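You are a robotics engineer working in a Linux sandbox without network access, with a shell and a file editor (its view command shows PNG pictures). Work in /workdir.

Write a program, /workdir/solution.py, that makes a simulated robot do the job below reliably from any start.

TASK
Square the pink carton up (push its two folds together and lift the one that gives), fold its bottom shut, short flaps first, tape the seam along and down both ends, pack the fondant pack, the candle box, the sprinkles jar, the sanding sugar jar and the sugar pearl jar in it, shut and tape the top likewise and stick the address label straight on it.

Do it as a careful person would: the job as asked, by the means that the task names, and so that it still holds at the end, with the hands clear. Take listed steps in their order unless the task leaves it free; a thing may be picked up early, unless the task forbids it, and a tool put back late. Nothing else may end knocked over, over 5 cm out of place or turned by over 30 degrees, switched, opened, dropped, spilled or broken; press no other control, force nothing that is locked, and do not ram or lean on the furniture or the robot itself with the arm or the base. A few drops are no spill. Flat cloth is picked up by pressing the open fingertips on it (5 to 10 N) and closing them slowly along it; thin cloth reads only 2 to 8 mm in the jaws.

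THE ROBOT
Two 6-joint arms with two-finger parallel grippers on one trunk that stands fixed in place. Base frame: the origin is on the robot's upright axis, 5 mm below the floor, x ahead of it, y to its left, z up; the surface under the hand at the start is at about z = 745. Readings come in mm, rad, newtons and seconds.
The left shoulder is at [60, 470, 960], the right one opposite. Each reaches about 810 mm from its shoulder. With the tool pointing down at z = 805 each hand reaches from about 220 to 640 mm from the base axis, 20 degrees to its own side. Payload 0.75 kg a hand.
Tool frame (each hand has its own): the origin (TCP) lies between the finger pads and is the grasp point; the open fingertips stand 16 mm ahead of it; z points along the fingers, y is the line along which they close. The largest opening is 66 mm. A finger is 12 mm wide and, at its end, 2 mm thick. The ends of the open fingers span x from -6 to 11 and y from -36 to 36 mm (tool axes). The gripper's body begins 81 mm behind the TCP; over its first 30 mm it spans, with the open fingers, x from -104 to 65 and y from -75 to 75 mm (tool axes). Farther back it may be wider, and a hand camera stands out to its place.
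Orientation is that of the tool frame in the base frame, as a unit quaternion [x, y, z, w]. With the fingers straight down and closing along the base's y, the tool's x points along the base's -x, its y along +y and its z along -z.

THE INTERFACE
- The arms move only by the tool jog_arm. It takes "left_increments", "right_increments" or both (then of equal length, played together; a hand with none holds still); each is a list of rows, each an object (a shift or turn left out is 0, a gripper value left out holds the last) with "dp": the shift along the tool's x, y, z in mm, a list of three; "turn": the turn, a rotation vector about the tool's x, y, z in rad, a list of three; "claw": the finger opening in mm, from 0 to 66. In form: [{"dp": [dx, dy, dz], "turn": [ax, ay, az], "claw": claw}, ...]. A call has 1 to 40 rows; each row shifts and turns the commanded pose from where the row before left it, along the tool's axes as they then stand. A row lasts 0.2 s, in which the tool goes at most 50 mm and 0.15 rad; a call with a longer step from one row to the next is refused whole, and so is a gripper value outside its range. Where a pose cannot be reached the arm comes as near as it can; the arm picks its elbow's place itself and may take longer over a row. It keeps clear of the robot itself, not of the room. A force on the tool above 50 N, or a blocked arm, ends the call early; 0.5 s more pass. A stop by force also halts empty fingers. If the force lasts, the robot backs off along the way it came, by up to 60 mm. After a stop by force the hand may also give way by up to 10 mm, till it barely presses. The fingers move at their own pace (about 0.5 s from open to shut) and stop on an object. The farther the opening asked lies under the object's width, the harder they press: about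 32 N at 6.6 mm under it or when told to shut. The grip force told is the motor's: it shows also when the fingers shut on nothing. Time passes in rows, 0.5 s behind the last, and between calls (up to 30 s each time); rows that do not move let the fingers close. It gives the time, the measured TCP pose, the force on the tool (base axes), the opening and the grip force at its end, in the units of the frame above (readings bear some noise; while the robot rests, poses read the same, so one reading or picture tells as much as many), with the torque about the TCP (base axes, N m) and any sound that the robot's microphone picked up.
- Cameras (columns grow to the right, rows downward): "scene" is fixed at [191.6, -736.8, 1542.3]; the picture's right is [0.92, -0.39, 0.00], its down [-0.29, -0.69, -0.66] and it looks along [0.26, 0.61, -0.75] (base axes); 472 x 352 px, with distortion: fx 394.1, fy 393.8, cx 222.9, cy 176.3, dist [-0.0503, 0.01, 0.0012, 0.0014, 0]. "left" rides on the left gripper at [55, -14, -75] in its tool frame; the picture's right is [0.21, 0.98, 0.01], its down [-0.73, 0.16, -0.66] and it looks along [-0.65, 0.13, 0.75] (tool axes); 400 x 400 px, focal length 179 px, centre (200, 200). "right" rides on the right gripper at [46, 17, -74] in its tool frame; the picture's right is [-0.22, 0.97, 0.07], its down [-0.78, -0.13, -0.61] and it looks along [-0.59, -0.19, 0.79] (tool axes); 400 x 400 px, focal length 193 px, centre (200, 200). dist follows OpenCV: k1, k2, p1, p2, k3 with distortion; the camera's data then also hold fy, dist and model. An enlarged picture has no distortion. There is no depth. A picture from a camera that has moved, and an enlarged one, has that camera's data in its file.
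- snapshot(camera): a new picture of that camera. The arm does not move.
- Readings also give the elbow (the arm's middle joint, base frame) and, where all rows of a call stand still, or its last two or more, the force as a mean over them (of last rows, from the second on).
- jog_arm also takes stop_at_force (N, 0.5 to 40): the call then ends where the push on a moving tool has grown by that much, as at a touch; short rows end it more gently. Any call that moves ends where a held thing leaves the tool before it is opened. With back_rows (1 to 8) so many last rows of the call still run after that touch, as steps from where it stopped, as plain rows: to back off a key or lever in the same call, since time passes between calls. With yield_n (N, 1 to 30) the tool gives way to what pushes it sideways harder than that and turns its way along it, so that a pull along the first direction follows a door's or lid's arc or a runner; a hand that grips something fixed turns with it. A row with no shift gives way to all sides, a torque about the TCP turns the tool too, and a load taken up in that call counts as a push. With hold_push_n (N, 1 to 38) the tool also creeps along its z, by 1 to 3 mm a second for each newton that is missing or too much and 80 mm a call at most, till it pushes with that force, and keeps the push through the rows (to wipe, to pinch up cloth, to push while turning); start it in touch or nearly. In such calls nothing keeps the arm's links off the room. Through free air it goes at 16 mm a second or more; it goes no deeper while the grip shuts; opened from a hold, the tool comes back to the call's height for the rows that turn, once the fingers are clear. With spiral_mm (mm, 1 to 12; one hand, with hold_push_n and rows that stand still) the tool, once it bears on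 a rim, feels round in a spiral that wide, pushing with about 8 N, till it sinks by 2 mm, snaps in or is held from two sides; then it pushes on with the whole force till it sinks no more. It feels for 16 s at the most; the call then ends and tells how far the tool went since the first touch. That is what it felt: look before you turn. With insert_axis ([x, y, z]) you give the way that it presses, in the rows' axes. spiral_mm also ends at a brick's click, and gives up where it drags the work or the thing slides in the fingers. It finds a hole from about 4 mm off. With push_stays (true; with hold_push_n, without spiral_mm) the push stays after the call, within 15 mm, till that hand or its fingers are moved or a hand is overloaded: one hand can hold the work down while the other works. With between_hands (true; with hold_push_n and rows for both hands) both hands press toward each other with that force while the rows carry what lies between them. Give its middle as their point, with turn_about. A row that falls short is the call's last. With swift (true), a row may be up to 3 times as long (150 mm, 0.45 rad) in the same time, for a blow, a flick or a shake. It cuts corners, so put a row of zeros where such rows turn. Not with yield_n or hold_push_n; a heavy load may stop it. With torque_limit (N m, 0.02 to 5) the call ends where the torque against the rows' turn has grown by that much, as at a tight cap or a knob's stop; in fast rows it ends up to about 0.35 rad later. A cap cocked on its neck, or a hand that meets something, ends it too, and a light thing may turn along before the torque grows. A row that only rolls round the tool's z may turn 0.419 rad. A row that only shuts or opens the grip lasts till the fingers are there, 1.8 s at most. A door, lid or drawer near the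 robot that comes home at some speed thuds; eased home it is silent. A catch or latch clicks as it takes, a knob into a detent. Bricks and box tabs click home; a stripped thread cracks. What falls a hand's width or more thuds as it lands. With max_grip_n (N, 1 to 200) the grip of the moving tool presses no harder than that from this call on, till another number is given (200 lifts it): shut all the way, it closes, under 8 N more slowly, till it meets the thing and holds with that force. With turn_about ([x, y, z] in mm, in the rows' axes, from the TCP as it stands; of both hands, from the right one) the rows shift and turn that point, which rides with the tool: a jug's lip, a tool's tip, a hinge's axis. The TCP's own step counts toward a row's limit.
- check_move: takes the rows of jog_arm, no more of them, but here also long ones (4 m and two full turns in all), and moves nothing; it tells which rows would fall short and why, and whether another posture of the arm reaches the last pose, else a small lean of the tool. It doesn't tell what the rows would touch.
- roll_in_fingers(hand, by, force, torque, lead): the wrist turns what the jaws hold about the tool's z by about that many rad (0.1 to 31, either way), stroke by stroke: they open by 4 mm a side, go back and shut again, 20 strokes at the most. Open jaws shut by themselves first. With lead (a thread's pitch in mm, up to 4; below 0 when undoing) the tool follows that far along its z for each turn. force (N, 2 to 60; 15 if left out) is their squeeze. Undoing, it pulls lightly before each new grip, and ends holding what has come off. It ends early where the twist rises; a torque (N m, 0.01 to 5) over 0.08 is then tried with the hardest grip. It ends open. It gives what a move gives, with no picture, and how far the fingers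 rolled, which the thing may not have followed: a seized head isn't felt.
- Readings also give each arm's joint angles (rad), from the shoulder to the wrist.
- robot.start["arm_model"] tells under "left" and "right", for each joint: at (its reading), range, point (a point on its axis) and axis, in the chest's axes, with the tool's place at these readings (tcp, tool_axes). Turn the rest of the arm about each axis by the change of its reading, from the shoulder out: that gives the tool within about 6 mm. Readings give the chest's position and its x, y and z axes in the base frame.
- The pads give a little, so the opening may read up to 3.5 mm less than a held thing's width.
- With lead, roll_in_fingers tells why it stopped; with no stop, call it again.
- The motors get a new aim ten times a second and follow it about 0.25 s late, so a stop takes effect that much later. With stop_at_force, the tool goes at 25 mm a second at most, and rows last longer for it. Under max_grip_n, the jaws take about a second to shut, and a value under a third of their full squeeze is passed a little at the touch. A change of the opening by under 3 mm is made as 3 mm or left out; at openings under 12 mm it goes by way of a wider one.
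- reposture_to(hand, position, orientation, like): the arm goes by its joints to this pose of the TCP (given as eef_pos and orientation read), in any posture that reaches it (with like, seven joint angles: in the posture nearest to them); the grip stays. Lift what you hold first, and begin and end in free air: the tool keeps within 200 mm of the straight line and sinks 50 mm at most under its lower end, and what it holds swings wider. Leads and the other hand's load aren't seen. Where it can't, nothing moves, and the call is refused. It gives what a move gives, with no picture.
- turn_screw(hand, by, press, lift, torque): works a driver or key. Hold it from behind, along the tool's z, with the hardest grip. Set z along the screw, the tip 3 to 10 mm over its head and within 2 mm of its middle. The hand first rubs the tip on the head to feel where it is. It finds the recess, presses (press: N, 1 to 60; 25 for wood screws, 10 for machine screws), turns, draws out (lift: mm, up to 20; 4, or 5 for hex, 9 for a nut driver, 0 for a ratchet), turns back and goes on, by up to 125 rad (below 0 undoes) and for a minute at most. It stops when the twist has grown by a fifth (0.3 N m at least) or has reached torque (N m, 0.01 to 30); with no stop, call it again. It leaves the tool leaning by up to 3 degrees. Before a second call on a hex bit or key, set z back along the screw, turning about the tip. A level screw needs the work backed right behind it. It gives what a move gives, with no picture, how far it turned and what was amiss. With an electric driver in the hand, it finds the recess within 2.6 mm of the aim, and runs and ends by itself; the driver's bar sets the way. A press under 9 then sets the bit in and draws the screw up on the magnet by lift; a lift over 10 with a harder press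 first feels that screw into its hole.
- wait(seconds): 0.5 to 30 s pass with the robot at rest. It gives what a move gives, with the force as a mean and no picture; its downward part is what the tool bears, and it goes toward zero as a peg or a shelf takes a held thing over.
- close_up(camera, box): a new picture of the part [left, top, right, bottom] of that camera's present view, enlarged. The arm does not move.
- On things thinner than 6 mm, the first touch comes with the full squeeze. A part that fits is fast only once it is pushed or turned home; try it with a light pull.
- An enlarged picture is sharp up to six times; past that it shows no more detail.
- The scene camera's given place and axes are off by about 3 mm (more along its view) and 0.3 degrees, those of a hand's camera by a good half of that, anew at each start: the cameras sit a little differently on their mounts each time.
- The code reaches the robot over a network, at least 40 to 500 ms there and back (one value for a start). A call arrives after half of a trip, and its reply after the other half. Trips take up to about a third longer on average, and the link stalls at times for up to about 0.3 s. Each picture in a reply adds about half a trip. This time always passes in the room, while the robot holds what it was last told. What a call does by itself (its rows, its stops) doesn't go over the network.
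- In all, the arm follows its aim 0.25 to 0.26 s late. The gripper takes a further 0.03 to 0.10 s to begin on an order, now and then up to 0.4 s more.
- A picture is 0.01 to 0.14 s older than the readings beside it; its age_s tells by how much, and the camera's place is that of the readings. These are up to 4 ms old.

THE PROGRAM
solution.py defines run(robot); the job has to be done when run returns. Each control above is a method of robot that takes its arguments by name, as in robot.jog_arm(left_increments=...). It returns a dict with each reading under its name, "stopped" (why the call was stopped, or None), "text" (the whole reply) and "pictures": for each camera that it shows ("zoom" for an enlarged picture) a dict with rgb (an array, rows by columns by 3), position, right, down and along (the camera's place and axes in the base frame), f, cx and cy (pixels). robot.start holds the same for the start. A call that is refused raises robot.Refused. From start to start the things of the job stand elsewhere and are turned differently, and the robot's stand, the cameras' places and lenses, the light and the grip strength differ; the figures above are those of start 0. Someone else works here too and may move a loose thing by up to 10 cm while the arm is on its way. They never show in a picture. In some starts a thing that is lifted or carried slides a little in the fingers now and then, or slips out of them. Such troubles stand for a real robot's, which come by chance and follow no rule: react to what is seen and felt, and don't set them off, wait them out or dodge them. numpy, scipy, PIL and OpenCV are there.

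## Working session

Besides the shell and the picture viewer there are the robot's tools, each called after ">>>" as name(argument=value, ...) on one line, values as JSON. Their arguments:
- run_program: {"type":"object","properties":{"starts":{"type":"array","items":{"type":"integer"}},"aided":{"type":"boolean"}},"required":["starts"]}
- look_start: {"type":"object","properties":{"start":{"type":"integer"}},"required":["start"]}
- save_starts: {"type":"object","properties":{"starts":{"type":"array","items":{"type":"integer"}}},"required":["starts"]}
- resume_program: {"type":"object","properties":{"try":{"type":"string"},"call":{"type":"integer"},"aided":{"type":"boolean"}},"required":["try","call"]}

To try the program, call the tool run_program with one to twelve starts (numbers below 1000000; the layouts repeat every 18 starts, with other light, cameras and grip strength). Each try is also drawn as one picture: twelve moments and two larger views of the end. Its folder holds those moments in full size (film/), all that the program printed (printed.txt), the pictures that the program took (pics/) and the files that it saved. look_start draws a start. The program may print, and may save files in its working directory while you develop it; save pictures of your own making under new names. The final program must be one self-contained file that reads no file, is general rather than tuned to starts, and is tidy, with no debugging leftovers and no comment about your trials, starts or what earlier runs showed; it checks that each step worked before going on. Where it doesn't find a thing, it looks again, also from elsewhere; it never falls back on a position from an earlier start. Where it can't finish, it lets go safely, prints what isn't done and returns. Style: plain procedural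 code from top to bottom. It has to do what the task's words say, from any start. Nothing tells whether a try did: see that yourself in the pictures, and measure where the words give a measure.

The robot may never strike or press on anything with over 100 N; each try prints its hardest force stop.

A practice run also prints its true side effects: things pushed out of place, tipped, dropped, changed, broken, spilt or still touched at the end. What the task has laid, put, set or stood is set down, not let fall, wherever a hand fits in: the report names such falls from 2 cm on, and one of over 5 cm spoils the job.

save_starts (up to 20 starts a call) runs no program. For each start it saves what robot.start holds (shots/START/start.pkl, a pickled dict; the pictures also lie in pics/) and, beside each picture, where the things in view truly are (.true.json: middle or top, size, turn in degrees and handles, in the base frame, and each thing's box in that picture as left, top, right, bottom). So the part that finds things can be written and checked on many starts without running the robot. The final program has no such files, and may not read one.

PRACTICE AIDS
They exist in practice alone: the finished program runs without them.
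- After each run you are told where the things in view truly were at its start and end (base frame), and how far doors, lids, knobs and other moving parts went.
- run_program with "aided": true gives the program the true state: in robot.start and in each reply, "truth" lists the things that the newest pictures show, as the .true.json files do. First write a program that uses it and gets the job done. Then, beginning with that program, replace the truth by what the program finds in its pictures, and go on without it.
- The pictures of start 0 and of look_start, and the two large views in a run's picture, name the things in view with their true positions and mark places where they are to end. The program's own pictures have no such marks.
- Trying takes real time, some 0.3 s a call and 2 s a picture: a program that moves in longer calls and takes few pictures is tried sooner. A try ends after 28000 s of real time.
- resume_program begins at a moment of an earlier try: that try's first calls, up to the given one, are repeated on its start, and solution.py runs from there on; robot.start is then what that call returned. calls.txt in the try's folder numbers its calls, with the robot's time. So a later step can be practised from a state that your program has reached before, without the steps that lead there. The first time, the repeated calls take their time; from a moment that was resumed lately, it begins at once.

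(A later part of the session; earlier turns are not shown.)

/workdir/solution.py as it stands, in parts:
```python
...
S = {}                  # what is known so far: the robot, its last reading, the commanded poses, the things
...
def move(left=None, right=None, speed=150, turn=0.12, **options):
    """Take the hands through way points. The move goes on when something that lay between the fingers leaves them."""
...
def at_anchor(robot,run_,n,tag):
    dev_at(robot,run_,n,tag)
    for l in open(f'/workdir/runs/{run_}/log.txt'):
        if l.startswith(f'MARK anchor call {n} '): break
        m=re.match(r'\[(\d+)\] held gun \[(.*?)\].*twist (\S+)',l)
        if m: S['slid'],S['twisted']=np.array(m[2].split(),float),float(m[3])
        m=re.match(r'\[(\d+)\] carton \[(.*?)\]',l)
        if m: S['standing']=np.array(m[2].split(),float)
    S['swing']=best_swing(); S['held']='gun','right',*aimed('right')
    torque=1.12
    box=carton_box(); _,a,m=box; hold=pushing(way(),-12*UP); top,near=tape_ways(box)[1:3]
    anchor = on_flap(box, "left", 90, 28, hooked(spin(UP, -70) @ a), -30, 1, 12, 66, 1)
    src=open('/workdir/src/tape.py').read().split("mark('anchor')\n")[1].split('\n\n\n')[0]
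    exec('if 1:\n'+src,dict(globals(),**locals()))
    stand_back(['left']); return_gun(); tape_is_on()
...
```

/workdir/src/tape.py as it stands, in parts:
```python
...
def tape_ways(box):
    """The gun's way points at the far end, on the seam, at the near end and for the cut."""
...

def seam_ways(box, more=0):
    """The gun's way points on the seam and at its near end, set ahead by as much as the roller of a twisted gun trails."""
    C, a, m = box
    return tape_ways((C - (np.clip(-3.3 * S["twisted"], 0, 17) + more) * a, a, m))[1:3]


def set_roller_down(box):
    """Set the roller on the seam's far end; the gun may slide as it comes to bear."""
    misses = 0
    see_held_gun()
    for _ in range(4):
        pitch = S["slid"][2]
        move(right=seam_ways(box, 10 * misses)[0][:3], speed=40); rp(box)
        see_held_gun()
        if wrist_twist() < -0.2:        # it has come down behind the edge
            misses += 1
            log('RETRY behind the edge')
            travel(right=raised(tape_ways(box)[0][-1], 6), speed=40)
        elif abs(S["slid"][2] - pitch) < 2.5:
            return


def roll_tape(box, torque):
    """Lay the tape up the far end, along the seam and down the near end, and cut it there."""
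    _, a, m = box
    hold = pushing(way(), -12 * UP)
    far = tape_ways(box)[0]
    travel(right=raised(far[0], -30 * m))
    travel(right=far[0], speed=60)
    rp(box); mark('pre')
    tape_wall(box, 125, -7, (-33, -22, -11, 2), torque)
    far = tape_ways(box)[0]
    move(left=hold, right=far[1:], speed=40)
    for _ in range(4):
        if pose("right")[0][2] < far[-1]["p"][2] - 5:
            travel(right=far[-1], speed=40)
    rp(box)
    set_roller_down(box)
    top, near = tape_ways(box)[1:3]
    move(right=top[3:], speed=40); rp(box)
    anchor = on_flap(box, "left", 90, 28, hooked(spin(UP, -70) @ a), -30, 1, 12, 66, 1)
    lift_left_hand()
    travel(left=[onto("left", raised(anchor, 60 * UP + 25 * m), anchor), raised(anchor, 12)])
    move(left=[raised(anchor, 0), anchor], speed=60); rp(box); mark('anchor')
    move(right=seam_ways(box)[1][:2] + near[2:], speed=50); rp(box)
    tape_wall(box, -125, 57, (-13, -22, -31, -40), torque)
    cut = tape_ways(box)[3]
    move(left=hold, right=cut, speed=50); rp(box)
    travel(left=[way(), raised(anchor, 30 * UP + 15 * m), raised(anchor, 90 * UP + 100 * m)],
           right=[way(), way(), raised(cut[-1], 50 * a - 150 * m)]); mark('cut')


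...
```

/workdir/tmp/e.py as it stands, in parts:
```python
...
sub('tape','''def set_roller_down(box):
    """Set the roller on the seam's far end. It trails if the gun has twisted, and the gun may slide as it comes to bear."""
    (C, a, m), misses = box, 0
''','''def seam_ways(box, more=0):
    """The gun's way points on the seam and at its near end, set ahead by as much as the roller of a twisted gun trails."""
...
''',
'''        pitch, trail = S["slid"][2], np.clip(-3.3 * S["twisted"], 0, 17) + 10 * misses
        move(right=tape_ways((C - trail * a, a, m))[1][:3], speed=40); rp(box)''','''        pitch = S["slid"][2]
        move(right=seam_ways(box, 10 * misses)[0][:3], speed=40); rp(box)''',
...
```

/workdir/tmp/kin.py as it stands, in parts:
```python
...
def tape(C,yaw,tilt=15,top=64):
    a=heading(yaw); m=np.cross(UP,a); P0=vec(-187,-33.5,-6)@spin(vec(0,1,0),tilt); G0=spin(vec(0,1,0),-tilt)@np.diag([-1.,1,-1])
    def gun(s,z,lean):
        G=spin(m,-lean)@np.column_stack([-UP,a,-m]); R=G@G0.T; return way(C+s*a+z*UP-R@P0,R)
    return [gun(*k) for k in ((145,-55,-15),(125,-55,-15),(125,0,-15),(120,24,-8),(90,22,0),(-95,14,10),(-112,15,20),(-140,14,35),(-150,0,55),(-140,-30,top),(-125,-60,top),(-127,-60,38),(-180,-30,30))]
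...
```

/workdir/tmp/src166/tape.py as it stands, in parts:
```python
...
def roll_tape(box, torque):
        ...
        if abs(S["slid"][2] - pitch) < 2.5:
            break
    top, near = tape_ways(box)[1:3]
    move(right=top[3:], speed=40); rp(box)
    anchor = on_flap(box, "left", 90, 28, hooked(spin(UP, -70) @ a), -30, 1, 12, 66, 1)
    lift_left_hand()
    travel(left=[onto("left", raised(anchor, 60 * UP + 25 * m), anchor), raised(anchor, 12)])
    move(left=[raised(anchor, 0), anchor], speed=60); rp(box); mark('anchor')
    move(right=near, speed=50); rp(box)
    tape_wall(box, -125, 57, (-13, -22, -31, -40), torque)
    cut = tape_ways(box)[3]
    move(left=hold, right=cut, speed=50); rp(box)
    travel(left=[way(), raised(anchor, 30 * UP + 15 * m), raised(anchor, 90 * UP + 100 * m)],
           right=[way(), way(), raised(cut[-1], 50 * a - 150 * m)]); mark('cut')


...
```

```bash
cd /workdir; ls -la . | head -50; ls -ld tmp runs; ls tmp | head -60; ls runs | tail -8; ls -la src; cat strip.py; find / -name "sol202.py" -o -name "sol191.py" -o -name "tape_202.py" 2>/dev/null -maxdepth 4 | head
```

```text
total 276
drwxr-xr-x   9 agent agent   4096 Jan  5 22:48 .
drwxr-xr-x  22 root  root    4096 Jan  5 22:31 ..
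drwxr-xr-x   2 agent agent   4096 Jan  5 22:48 __pycache__
-rwxr-xr-x   1 agent agent    134 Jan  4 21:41 all.sh
-rw-r--r--   1 agent agent   4524 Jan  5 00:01 dry.py
-rw-r--r--   1 agent agent    339 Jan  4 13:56 dryall.sh
-rw-r--r--   1 agent agent    526 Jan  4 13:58 ed.py
-rwxr-xr-x   1 agent agent    561 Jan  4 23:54 lg.sh
-rwxr-xr-x   1 agent agent    268 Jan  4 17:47 lgs.sh
-rwxr-xr-x   1 agent agent    460 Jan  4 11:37 mk.sh
-rw-r--r--   1 agent agent    568 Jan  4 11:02 mont.py
-rw-r--r--   1 agent agent    222 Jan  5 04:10 ov.sh
drwxr-xr-x   2 agent agent   4096 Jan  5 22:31 pics
-rw-r--r--   1 agent agent    208 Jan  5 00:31 pk.sh
-rw-r--r--   1 agent agent    432 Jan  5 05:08 pp.py
-rw-r--r--   1 agent agent    308 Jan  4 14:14 rec.py
drwxr-xr-x 448 agent agent  20480 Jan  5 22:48 runs
-rw-r--r--   1 agent agent    330 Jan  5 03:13 sec.sh
drwxr-xr-x  68 agent agent   4096 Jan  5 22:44 shots
-rwxr-xr-x   1 agent agent    470 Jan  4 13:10 show.sh
-rw-r--r--   1 agent agent 132293 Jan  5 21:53 solution.py
drwxr-xr-x   2 agent agent   4096 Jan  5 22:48 src
drwxr-xr-x   3 agent agent   4096 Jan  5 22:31 start0
-rw-r--r--   1 agent agent   3410 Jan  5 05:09 strip.py
-rw-r--r--   1 agent agent     91 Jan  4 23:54 sum.sh
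-rw-r--r--   1 agent agent    194 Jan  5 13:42 tl.sh
drwxr-xr-x   3 agent agent   4096 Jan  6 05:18 tmp
-rw-r--r--   1 agent agent    193 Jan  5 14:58 tn.sh
-rw-r--r--   1 agent agent   2328 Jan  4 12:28 tools.py
-rwxr-xr-x   1 agent agent    375 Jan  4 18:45 tp.sh
-rw-r--r--   1 agent agent   3973 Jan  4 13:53 vt.py
drwxr-xr-x 448 agent agent 20480 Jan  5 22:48 runs
drwxr-xr-x   3 agent agent  4096 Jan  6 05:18 tmp
a.png
b.png
before.py
both.sh
c1.py
c2.py
c3.py
c4.py
c5.py
cal.pkl
cal.py
cal0.pkl
cal1.pkl
cal10.pkl
cal11.pkl
cal12.pkl
cal13.pkl
cal14.pkl
cal15.pkl
cal16.pkl
cal17.pkl
cal2.pkl
cal3.pkl
cal4.pkl
cal5.pkl
cal6.pkl
cal7.pkl
cal8.pkl
cal9.pkl
cv.py
cvt.py
d8.py
devsol.py
e.py
e2.py
edges0.pkl
edges1.pkl
edges10.pkl
edges11.pkl
edges12.pkl
edges13.pkl
edges14.pkl
edges15.pkl
edges16.pkl
edges17.pkl
edges2.pkl
edges3.pkl
edges4.pkl
edges5.pkl
edges6.pkl
edges7.pkl
edges8.pkl
edges9.pkl
ends.py
ends177.png
ends189.png
ends2.py
exp.py
ff.py
flip_splay.py
202_start238
202_start239
203_start227
204_start235
205_start227
206_start235
207_start235
208_start235
total 176
drwxr-xr-x 2 agent agent  4096 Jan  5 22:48 .
drwxr-xr-x 9 agent agent  4096 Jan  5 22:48 ..
-rw-r--r-- 1 agent agent 16821 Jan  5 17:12 base.py
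-rw-r--r-- 1 agent agent  7256 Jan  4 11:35 base_old.py
-rw-r--r-- 1 agent agent  5077 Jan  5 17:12 carton.py
-rw-r--r-- 1 agent agent 12280 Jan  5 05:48 dev.py
-rw-r--r-- 1 agent agent   865 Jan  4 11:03 dev0.py
-rw-r--r-- 1 agent agent 13225 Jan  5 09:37 flaps.py
-rw-r--r-- 1 agent agent  1884 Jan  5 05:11 flip.py
-rw-r--r-- 1 agent agent 16212 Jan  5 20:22 goods.py
-rw-r--r-- 1 agent agent  3893 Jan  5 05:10 label.py
-rw-r--r-- 1 agent agent 14462 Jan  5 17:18 open.py
-rw-r--r-- 1 agent agent  2494 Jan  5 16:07 room.py
-rw-r--r-- 1 agent agent  2171 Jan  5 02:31 run.py
-rw-r--r-- 1 agent agent  8486 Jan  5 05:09 see.py
-rw-r--r-- 1 agent agent  4878 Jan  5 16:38 survey.py
-rw-r--r-- 1 agent agent 14523 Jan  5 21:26 tape.py
-rw-r--r-- 1 agent agent 13891 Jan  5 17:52 things.py
"""Build the tidy solution.py from src/."""
import ast, re, sys, builtins
PARTS = "base room see survey things carton goods flaps open tape flip label run".split()
DEBUG = {"log", "rep", "peek", "mark", "tips", "rp", "seen_log", "carton_log", "inside_log", "tell", "zoom"}
text = "".join(open(f"/workdir/src/{p}.py").read() for p in PARTS)

def is_debug(n):
    if not (isinstance(n, ast.Expr) and isinstance(n.value, ast.Call)): return False
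    f = n.value.func
    return (isinstance(f, ast.Name) and f.id in DEBUG) or (isinstance(f, ast.Attribute) and isinstance(f.value, ast.Name) and f.value.id == "_LOG")

tree = ast.parse(text); lines = text.split("\n"); cuts = []
for node in ast.walk(tree):
    for field in ("body", "orelse", "finalbody"):
        body = getattr(node, field, None)
        if isinstance(body, list):
            for i, n in enumerate(body):
                if is_debug(n):
                    assert n.lineno == n.end_lineno
                    cuts.append((n.lineno - 1, n.col_offset, n.end_col_offset, "pass" if i == 0 and all(map(is_debug, body)) else "\0"))
for row, a, b, new in sorted(cuts, reverse=True):
    lines[row] = lines[row][:a] + new + lines[row][b:]
out = []
for l in lines:
    if "\0" in l:
        l = l.replace("; \0", "").replace("\0; ", "").replace("\0", "")
        if not l.strip(): continue
    if l.rstrip().endswith("#dev"): continue
    out.append(l)
text = "\n".join(out)
for old, new in (("except S[\"robot\"].Refused as e:", "except S[\"robot\"].Refused:"),
                 ("        except Failed as why:\n            retreat()", "        except Failed:\n            retreat()"),
                 ("        except Exception as why:\n            if \"work\"", "        except Exception:\n            if \"work\"")):
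    assert text.count(old) == 1, old
    text = text.replace(old, new)
open(sys.argv[1] if len(sys.argv) > 1 else "/workdir/solution.py", "w").write(text)

# unused and undefined names
tree = ast.parse(text)
top = {n.name for n in tree.body if isinstance(n, (ast.FunctionDef, ast.ClassDef))}
for n in tree.body:
    if isinstance(n, (ast.Import, ast.ImportFrom)): top |= {(a.asname or a.name) for a in n.names}
    if isinstance(n, ast.Assign): top |= {x.id for t in n.targets for x in ast.walk(t) if isinstance(x, ast.Name)}
used = {n.id for n in ast.walk(tree) if isinstance(n, ast.Name) and isinstance(n.ctx, ast.Load)}
print("unused globals", top - used - {"run"})
for f in tree.body:
    if isinstance(f, ast.FunctionDef):
        st = {n.id for n in ast.walk(f) if isinstance(n, ast.Name) and not isinstance(n.ctx, ast.Load)} | {n.arg for n in ast.walk(f) if isinstance(n, ast.arg)} \
            | {n.name for n in ast.walk(f) if isinstance(n, (ast.FunctionDef, ast.ExceptHandler)) and n is not f and n.name}
        ld = {n.id for n in ast.walk(f) if isinstance(n, ast.Name) and isinstance(n.ctx, ast.Load)}
        if st - ld - {"_"}: print("unused in", f.name, st - ld - {"_"})
        if ld - st - top - set(dir(builtins)): print("UNDEFINED in", f.name, ld - st - top - set(dir(builtins)))
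keys = re.findall(r'S(?:\[|\.get\(|\.pop\(|\.setdefault\()["\']([^"\']+)', text)
print("S keys used once", [k for k in set(keys) if len(re.findall(r'["\']%s["\']|\b%s=' % (k, k), text)) < 2])
print(len(text.split("\n")), "lines; longest", max(map(len, text.split("\n"))), "; over 140:", sum(len(l) > 140 for l in text.split("\n")))
/workdir/tmp/sol191.py
```

```bash
cd /workdir; python3 - <<'E'
s=open('src/tape.py').read()
i=s.index('def seam_ways'); j=s.index('def set_roller_down'); s=s[:i]+s[j:]
for old,new in (
('''    """Set the roller on the seam's far end; the gun may slide as it comes to bear."""\n    misses = 0\n''',
 '''    """Set the roller on the seam's far end. It trails if the gun has twisted, and the gun may slide as it comes to bear."""\n    (C, a, m), misses = box, 0\n'''),
('''        pitch = S["slid"][2]\n        move(right=seam_ways(box, 10 * misses)[0][:3], speed=40)''',
 '''        pitch, trail = S["slid"][2], np.clip(-3.3 * S["twisted"], 0, 17) + 10 * misses\n        move(right=tape_ways((C - trail * a, a, m))[1][:3], speed=40)'''),
('move(right=seam_ways(box)[1][:2] + near[2:], speed=50)','move(right=near, speed=50)')):
    assert s.count(old)==1,old
    s=s.replace(old,new)
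open('src/tape.py','w').write(s)
E
python3 strip.py && python3 -m py_compile solution.py && cp solution.py sol_tidy.py; wc solution.py; grep -nE "\bopen\(|[^.]\blog\(|\bmark\(|truth|_LOG|\bTR\b|seam_ways" solution.py
```

```text
unused globals set()
S keys used once ['gun home']
2303 lines; longest 139 ; over 140: 0
  2302  15910 114960 solution.py
```

>>> run_program(starts=[240])

```text
start 240: the program ran to its end; ended at 1395 s after 718 calls; force stops 0; side effects: none; picture: runs/209_start240/film.png
truly, at the start (base frame, mm): pink carton middle [432.0, -75.0, 740.0], turned -91.0 degrees; fondant pack middle [306.0, 216.0, 754.0], turned 5.0 degrees; pink carton inside top [387.0, -74.0, 817.0], turned -91.0 degrees; candle box middle [445.0, 246.0, 751.0], turned 86.0 degrees; sprinkles jar middle [333.0, 128.0, 772.0], turned -109.0 degrees; sanding sugar jar middle [458.0, 92.0, 772.0], turned 113.0 degrees; sugar pearl jar middle [368.0, 320.0, 772.0], turned 46.0 degrees; address label middle [582.0, 206.0, 813.0], turned -80.0 degrees; pink carton left bottom flap middle [348.0, -38.0, 747.0], turned to 0.0 degrees (shut 90.0, open 0.0); pink carton front bottom flap middle [343.0, -73.0, 740.0], turned to 0.0 degrees (shut 90.0, open 0.0); pink carton left wall middle [433.0, -40.0, 747.0], turned to 2.0 degrees (shut 90.0, open 0.0); pink carton back bottom flap middle [339.0, -223.0, 749.0], turned to 0.0 degrees (shut 90.0, open 0.0); pink carton left top flap middle [518.0, -42.0, 747.0], turned to 0.0 degrees (shut 90.0, open 0.0); pink carton back wall middle [428.0, -225.0, 749.0], turned to 178.0 degrees (shut 90.0, open 0.0); pink carton front top flap middle [521.0, -77.0, 740.0], turned to 0.0 degrees (shut 90.0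, open 0.0); pink carton right bottom flap middle [342.0, -258.0, 743.0], turned to -0.0 degrees (shut 90.0, open 0.0)
truly, at the end (base frame, mm): pink carton middle [402.0, -255.0, 791.0], turned 163.0 degrees; address label middle [437.0, -162.0, 843.0], turned -107.0 degrees; pink carton front top flap middle [413.0, -219.0, 841.0], turned to 90.2 degrees (shut 90.0, open 0.0); pink carton right top flap middle [354.0, -159.0, 837.0], turned to 90.0 degrees (shut 90.0, open 0.0); pink carton right wall middle [317.0, -148.0, 791.0], turned to 89.3 degrees (shut 90.0, open 0.0); pink carton back top flap middle [435.0, -145.0, 841.0], turned to 90.3 degrees (shut 90.0, open 0.0); pink carton left top flap middle [494.0, -204.0, 837.0], turned to 90.0 degrees (shut 90.0, open 0.0); pink carton back wall middle [446.0, -108.0, 791.0], turned to 90.7 degrees (shut 90.0, open 0.0); label feeder middle [607.0, 210.0, 776.0], turned -80.0 degrees; pink carton left wall middle [531.0, -215.0, 791.0], turned to 89.3 degrees (shut 90.0, open 0.0); blue tape gun middle [588.0, -425.0, 767.0], turned 29.0 degrees
truly, parts that move: pink carton left bottom flap turns from 90 (shut) to 0 (open) degrees: 0 at the start, -0.1 to 104.4 on the way, 89.7 at the end; pink carton front bottom flap turns from 90 (shut) to 0 (open) degrees: 0 at the start, -1.4 to 90.3 on the way, 90 at the end; pink carton left wall turns from 90 (shut) to 0 (open) degrees: 2 at the start, 2 to 135 on the way, 89.3 at the end; pink carton back bottom flap turns from 90 (shut) to 0 (open) degrees: 0 at the start, -0.9 to 90.3 on the way, 90 at the end; pink carton left top flap turns from 90 (shut) to 0 (open) degrees: 0 at the start, -93.1 to 108.3 on the way, 90 at the end; pink carton back wall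 turns from 90 (shut) to 0 (open) degrees: 178 at the start, 45 to 178 on the way, 90.7 at the end; pink carton front top flap turns from 90 (shut) to 0 (open) degrees: 0 at the start, -97.5 to 90.3 on the way, 90.2 at the end; pink carton right bottom flap turns from 90 (shut) to 0 (open) degrees: -0 at the start, -0 to 155.5 on the way, 89.7 at the end
The carton is packed, taped and labelled.
```

View /workdir/runs/209_start240/film.png

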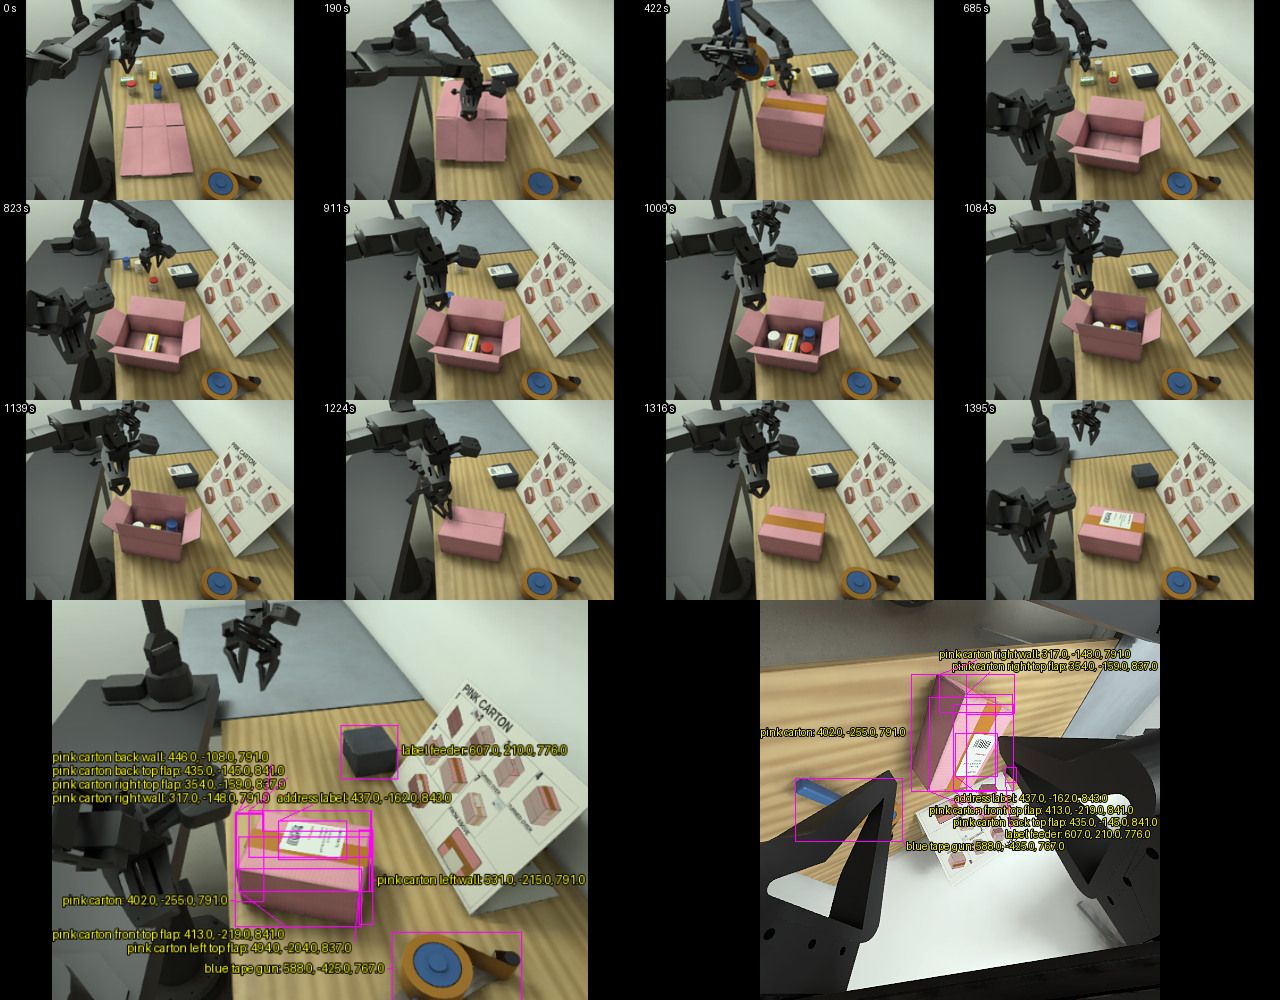

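```bash
cd /workdir; cmp solution.py sol_tidy.py && echo same; ls tmp/ends.py tmp/tails.py; cat tmp/ends.py; echo ----; cat tmp/tails.py; ls runs/209_start240 runs/209_start240/film; ls runs/209_start240/pics | wc -l
```

```text
same
tmp/ends.py
tmp/tails.py
import cv2,numpy as np,glob,sys
ims=[]
for d in sorted(glob.glob(f'/workdir/runs/{sys.argv[1]}_start*')):
    f=sorted(glob.glob(d+'/film/*'))[-1]; a=cv2.imread(f)[110:370,150:450]
    z=cv2.resize(cv2.imread((sorted(glob.glob(d+'/pics/*zoom.png')) or [f])[-1]),(260,260))
    im=np.hstack([a,z]); cv2.putText(im,d[-3:],(3,16),0,.6,(0,255,0),2); ims.append(im)
ims+=[ims[0]*0]*(-len(ims)%3)
cv2.imwrite('/workdir/tmp/a.png',np.vstack([np.hstack(ims[i:i+3]) for i in range(0,len(ims),3)]))
----
import cv2,numpy as np,glob,sys,json
rows=[]
for d in sorted(glob.glob(f'/workdir/runs/{sys.argv[1]}_start*')):
    fs=sorted(glob.glob(d+'/pics/*.png'),key=lambda f:int(f.split('/')[-1].split('_')[0])); k=[(int(f.split('/')[-1].split('_')[0]),f.split('_')[-1][0]) for f in fs]
    ims=[]
    for i in range(60,len(k)-1):
        if k[i-1][1]=='s' and k[i][1]=='r' and k[i+1][1]=='r' and k[i+1][0]-k[i][0]<=4 and k[i][0]-k[i-1][0]<=4: ims+=[cv2.resize(cv2.imread(fs[j])[20:280,60:340],(215,200)) for j in (i,i+1)]
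    n=len(ims); ims=(ims[:2]+ims[-2:] if n>=4 else ims+[np.zeros((200,215,3),np.uint8)]*(4-n))
    im=np.hstack(ims); cv2.putText(im,f'{d[-3:]} n{n//2}',(3,16),0,.6,(0,255,0),2); rows.append(im)
rows+=[rows[0]*0]*(len(rows)%2)
cv2.imwrite('/workdir/tmp/a.png',np.vstack([np.hstack(rows[i:i+2]) for i in range(0,len(rows),2)]))
runs/209_start240:
calls.txt
film
film.png
pics
printed.txt
solution.py

runs/209_start240/film:
00_0s.png
01_190s.png
02_422s.png
03_685s.png
04_823s.png
05_911s.png
06_1009s.png
07_1084s.png
08_1139s.png
09_1224s.png
10_1316s.png
11_1395s.png
520
```

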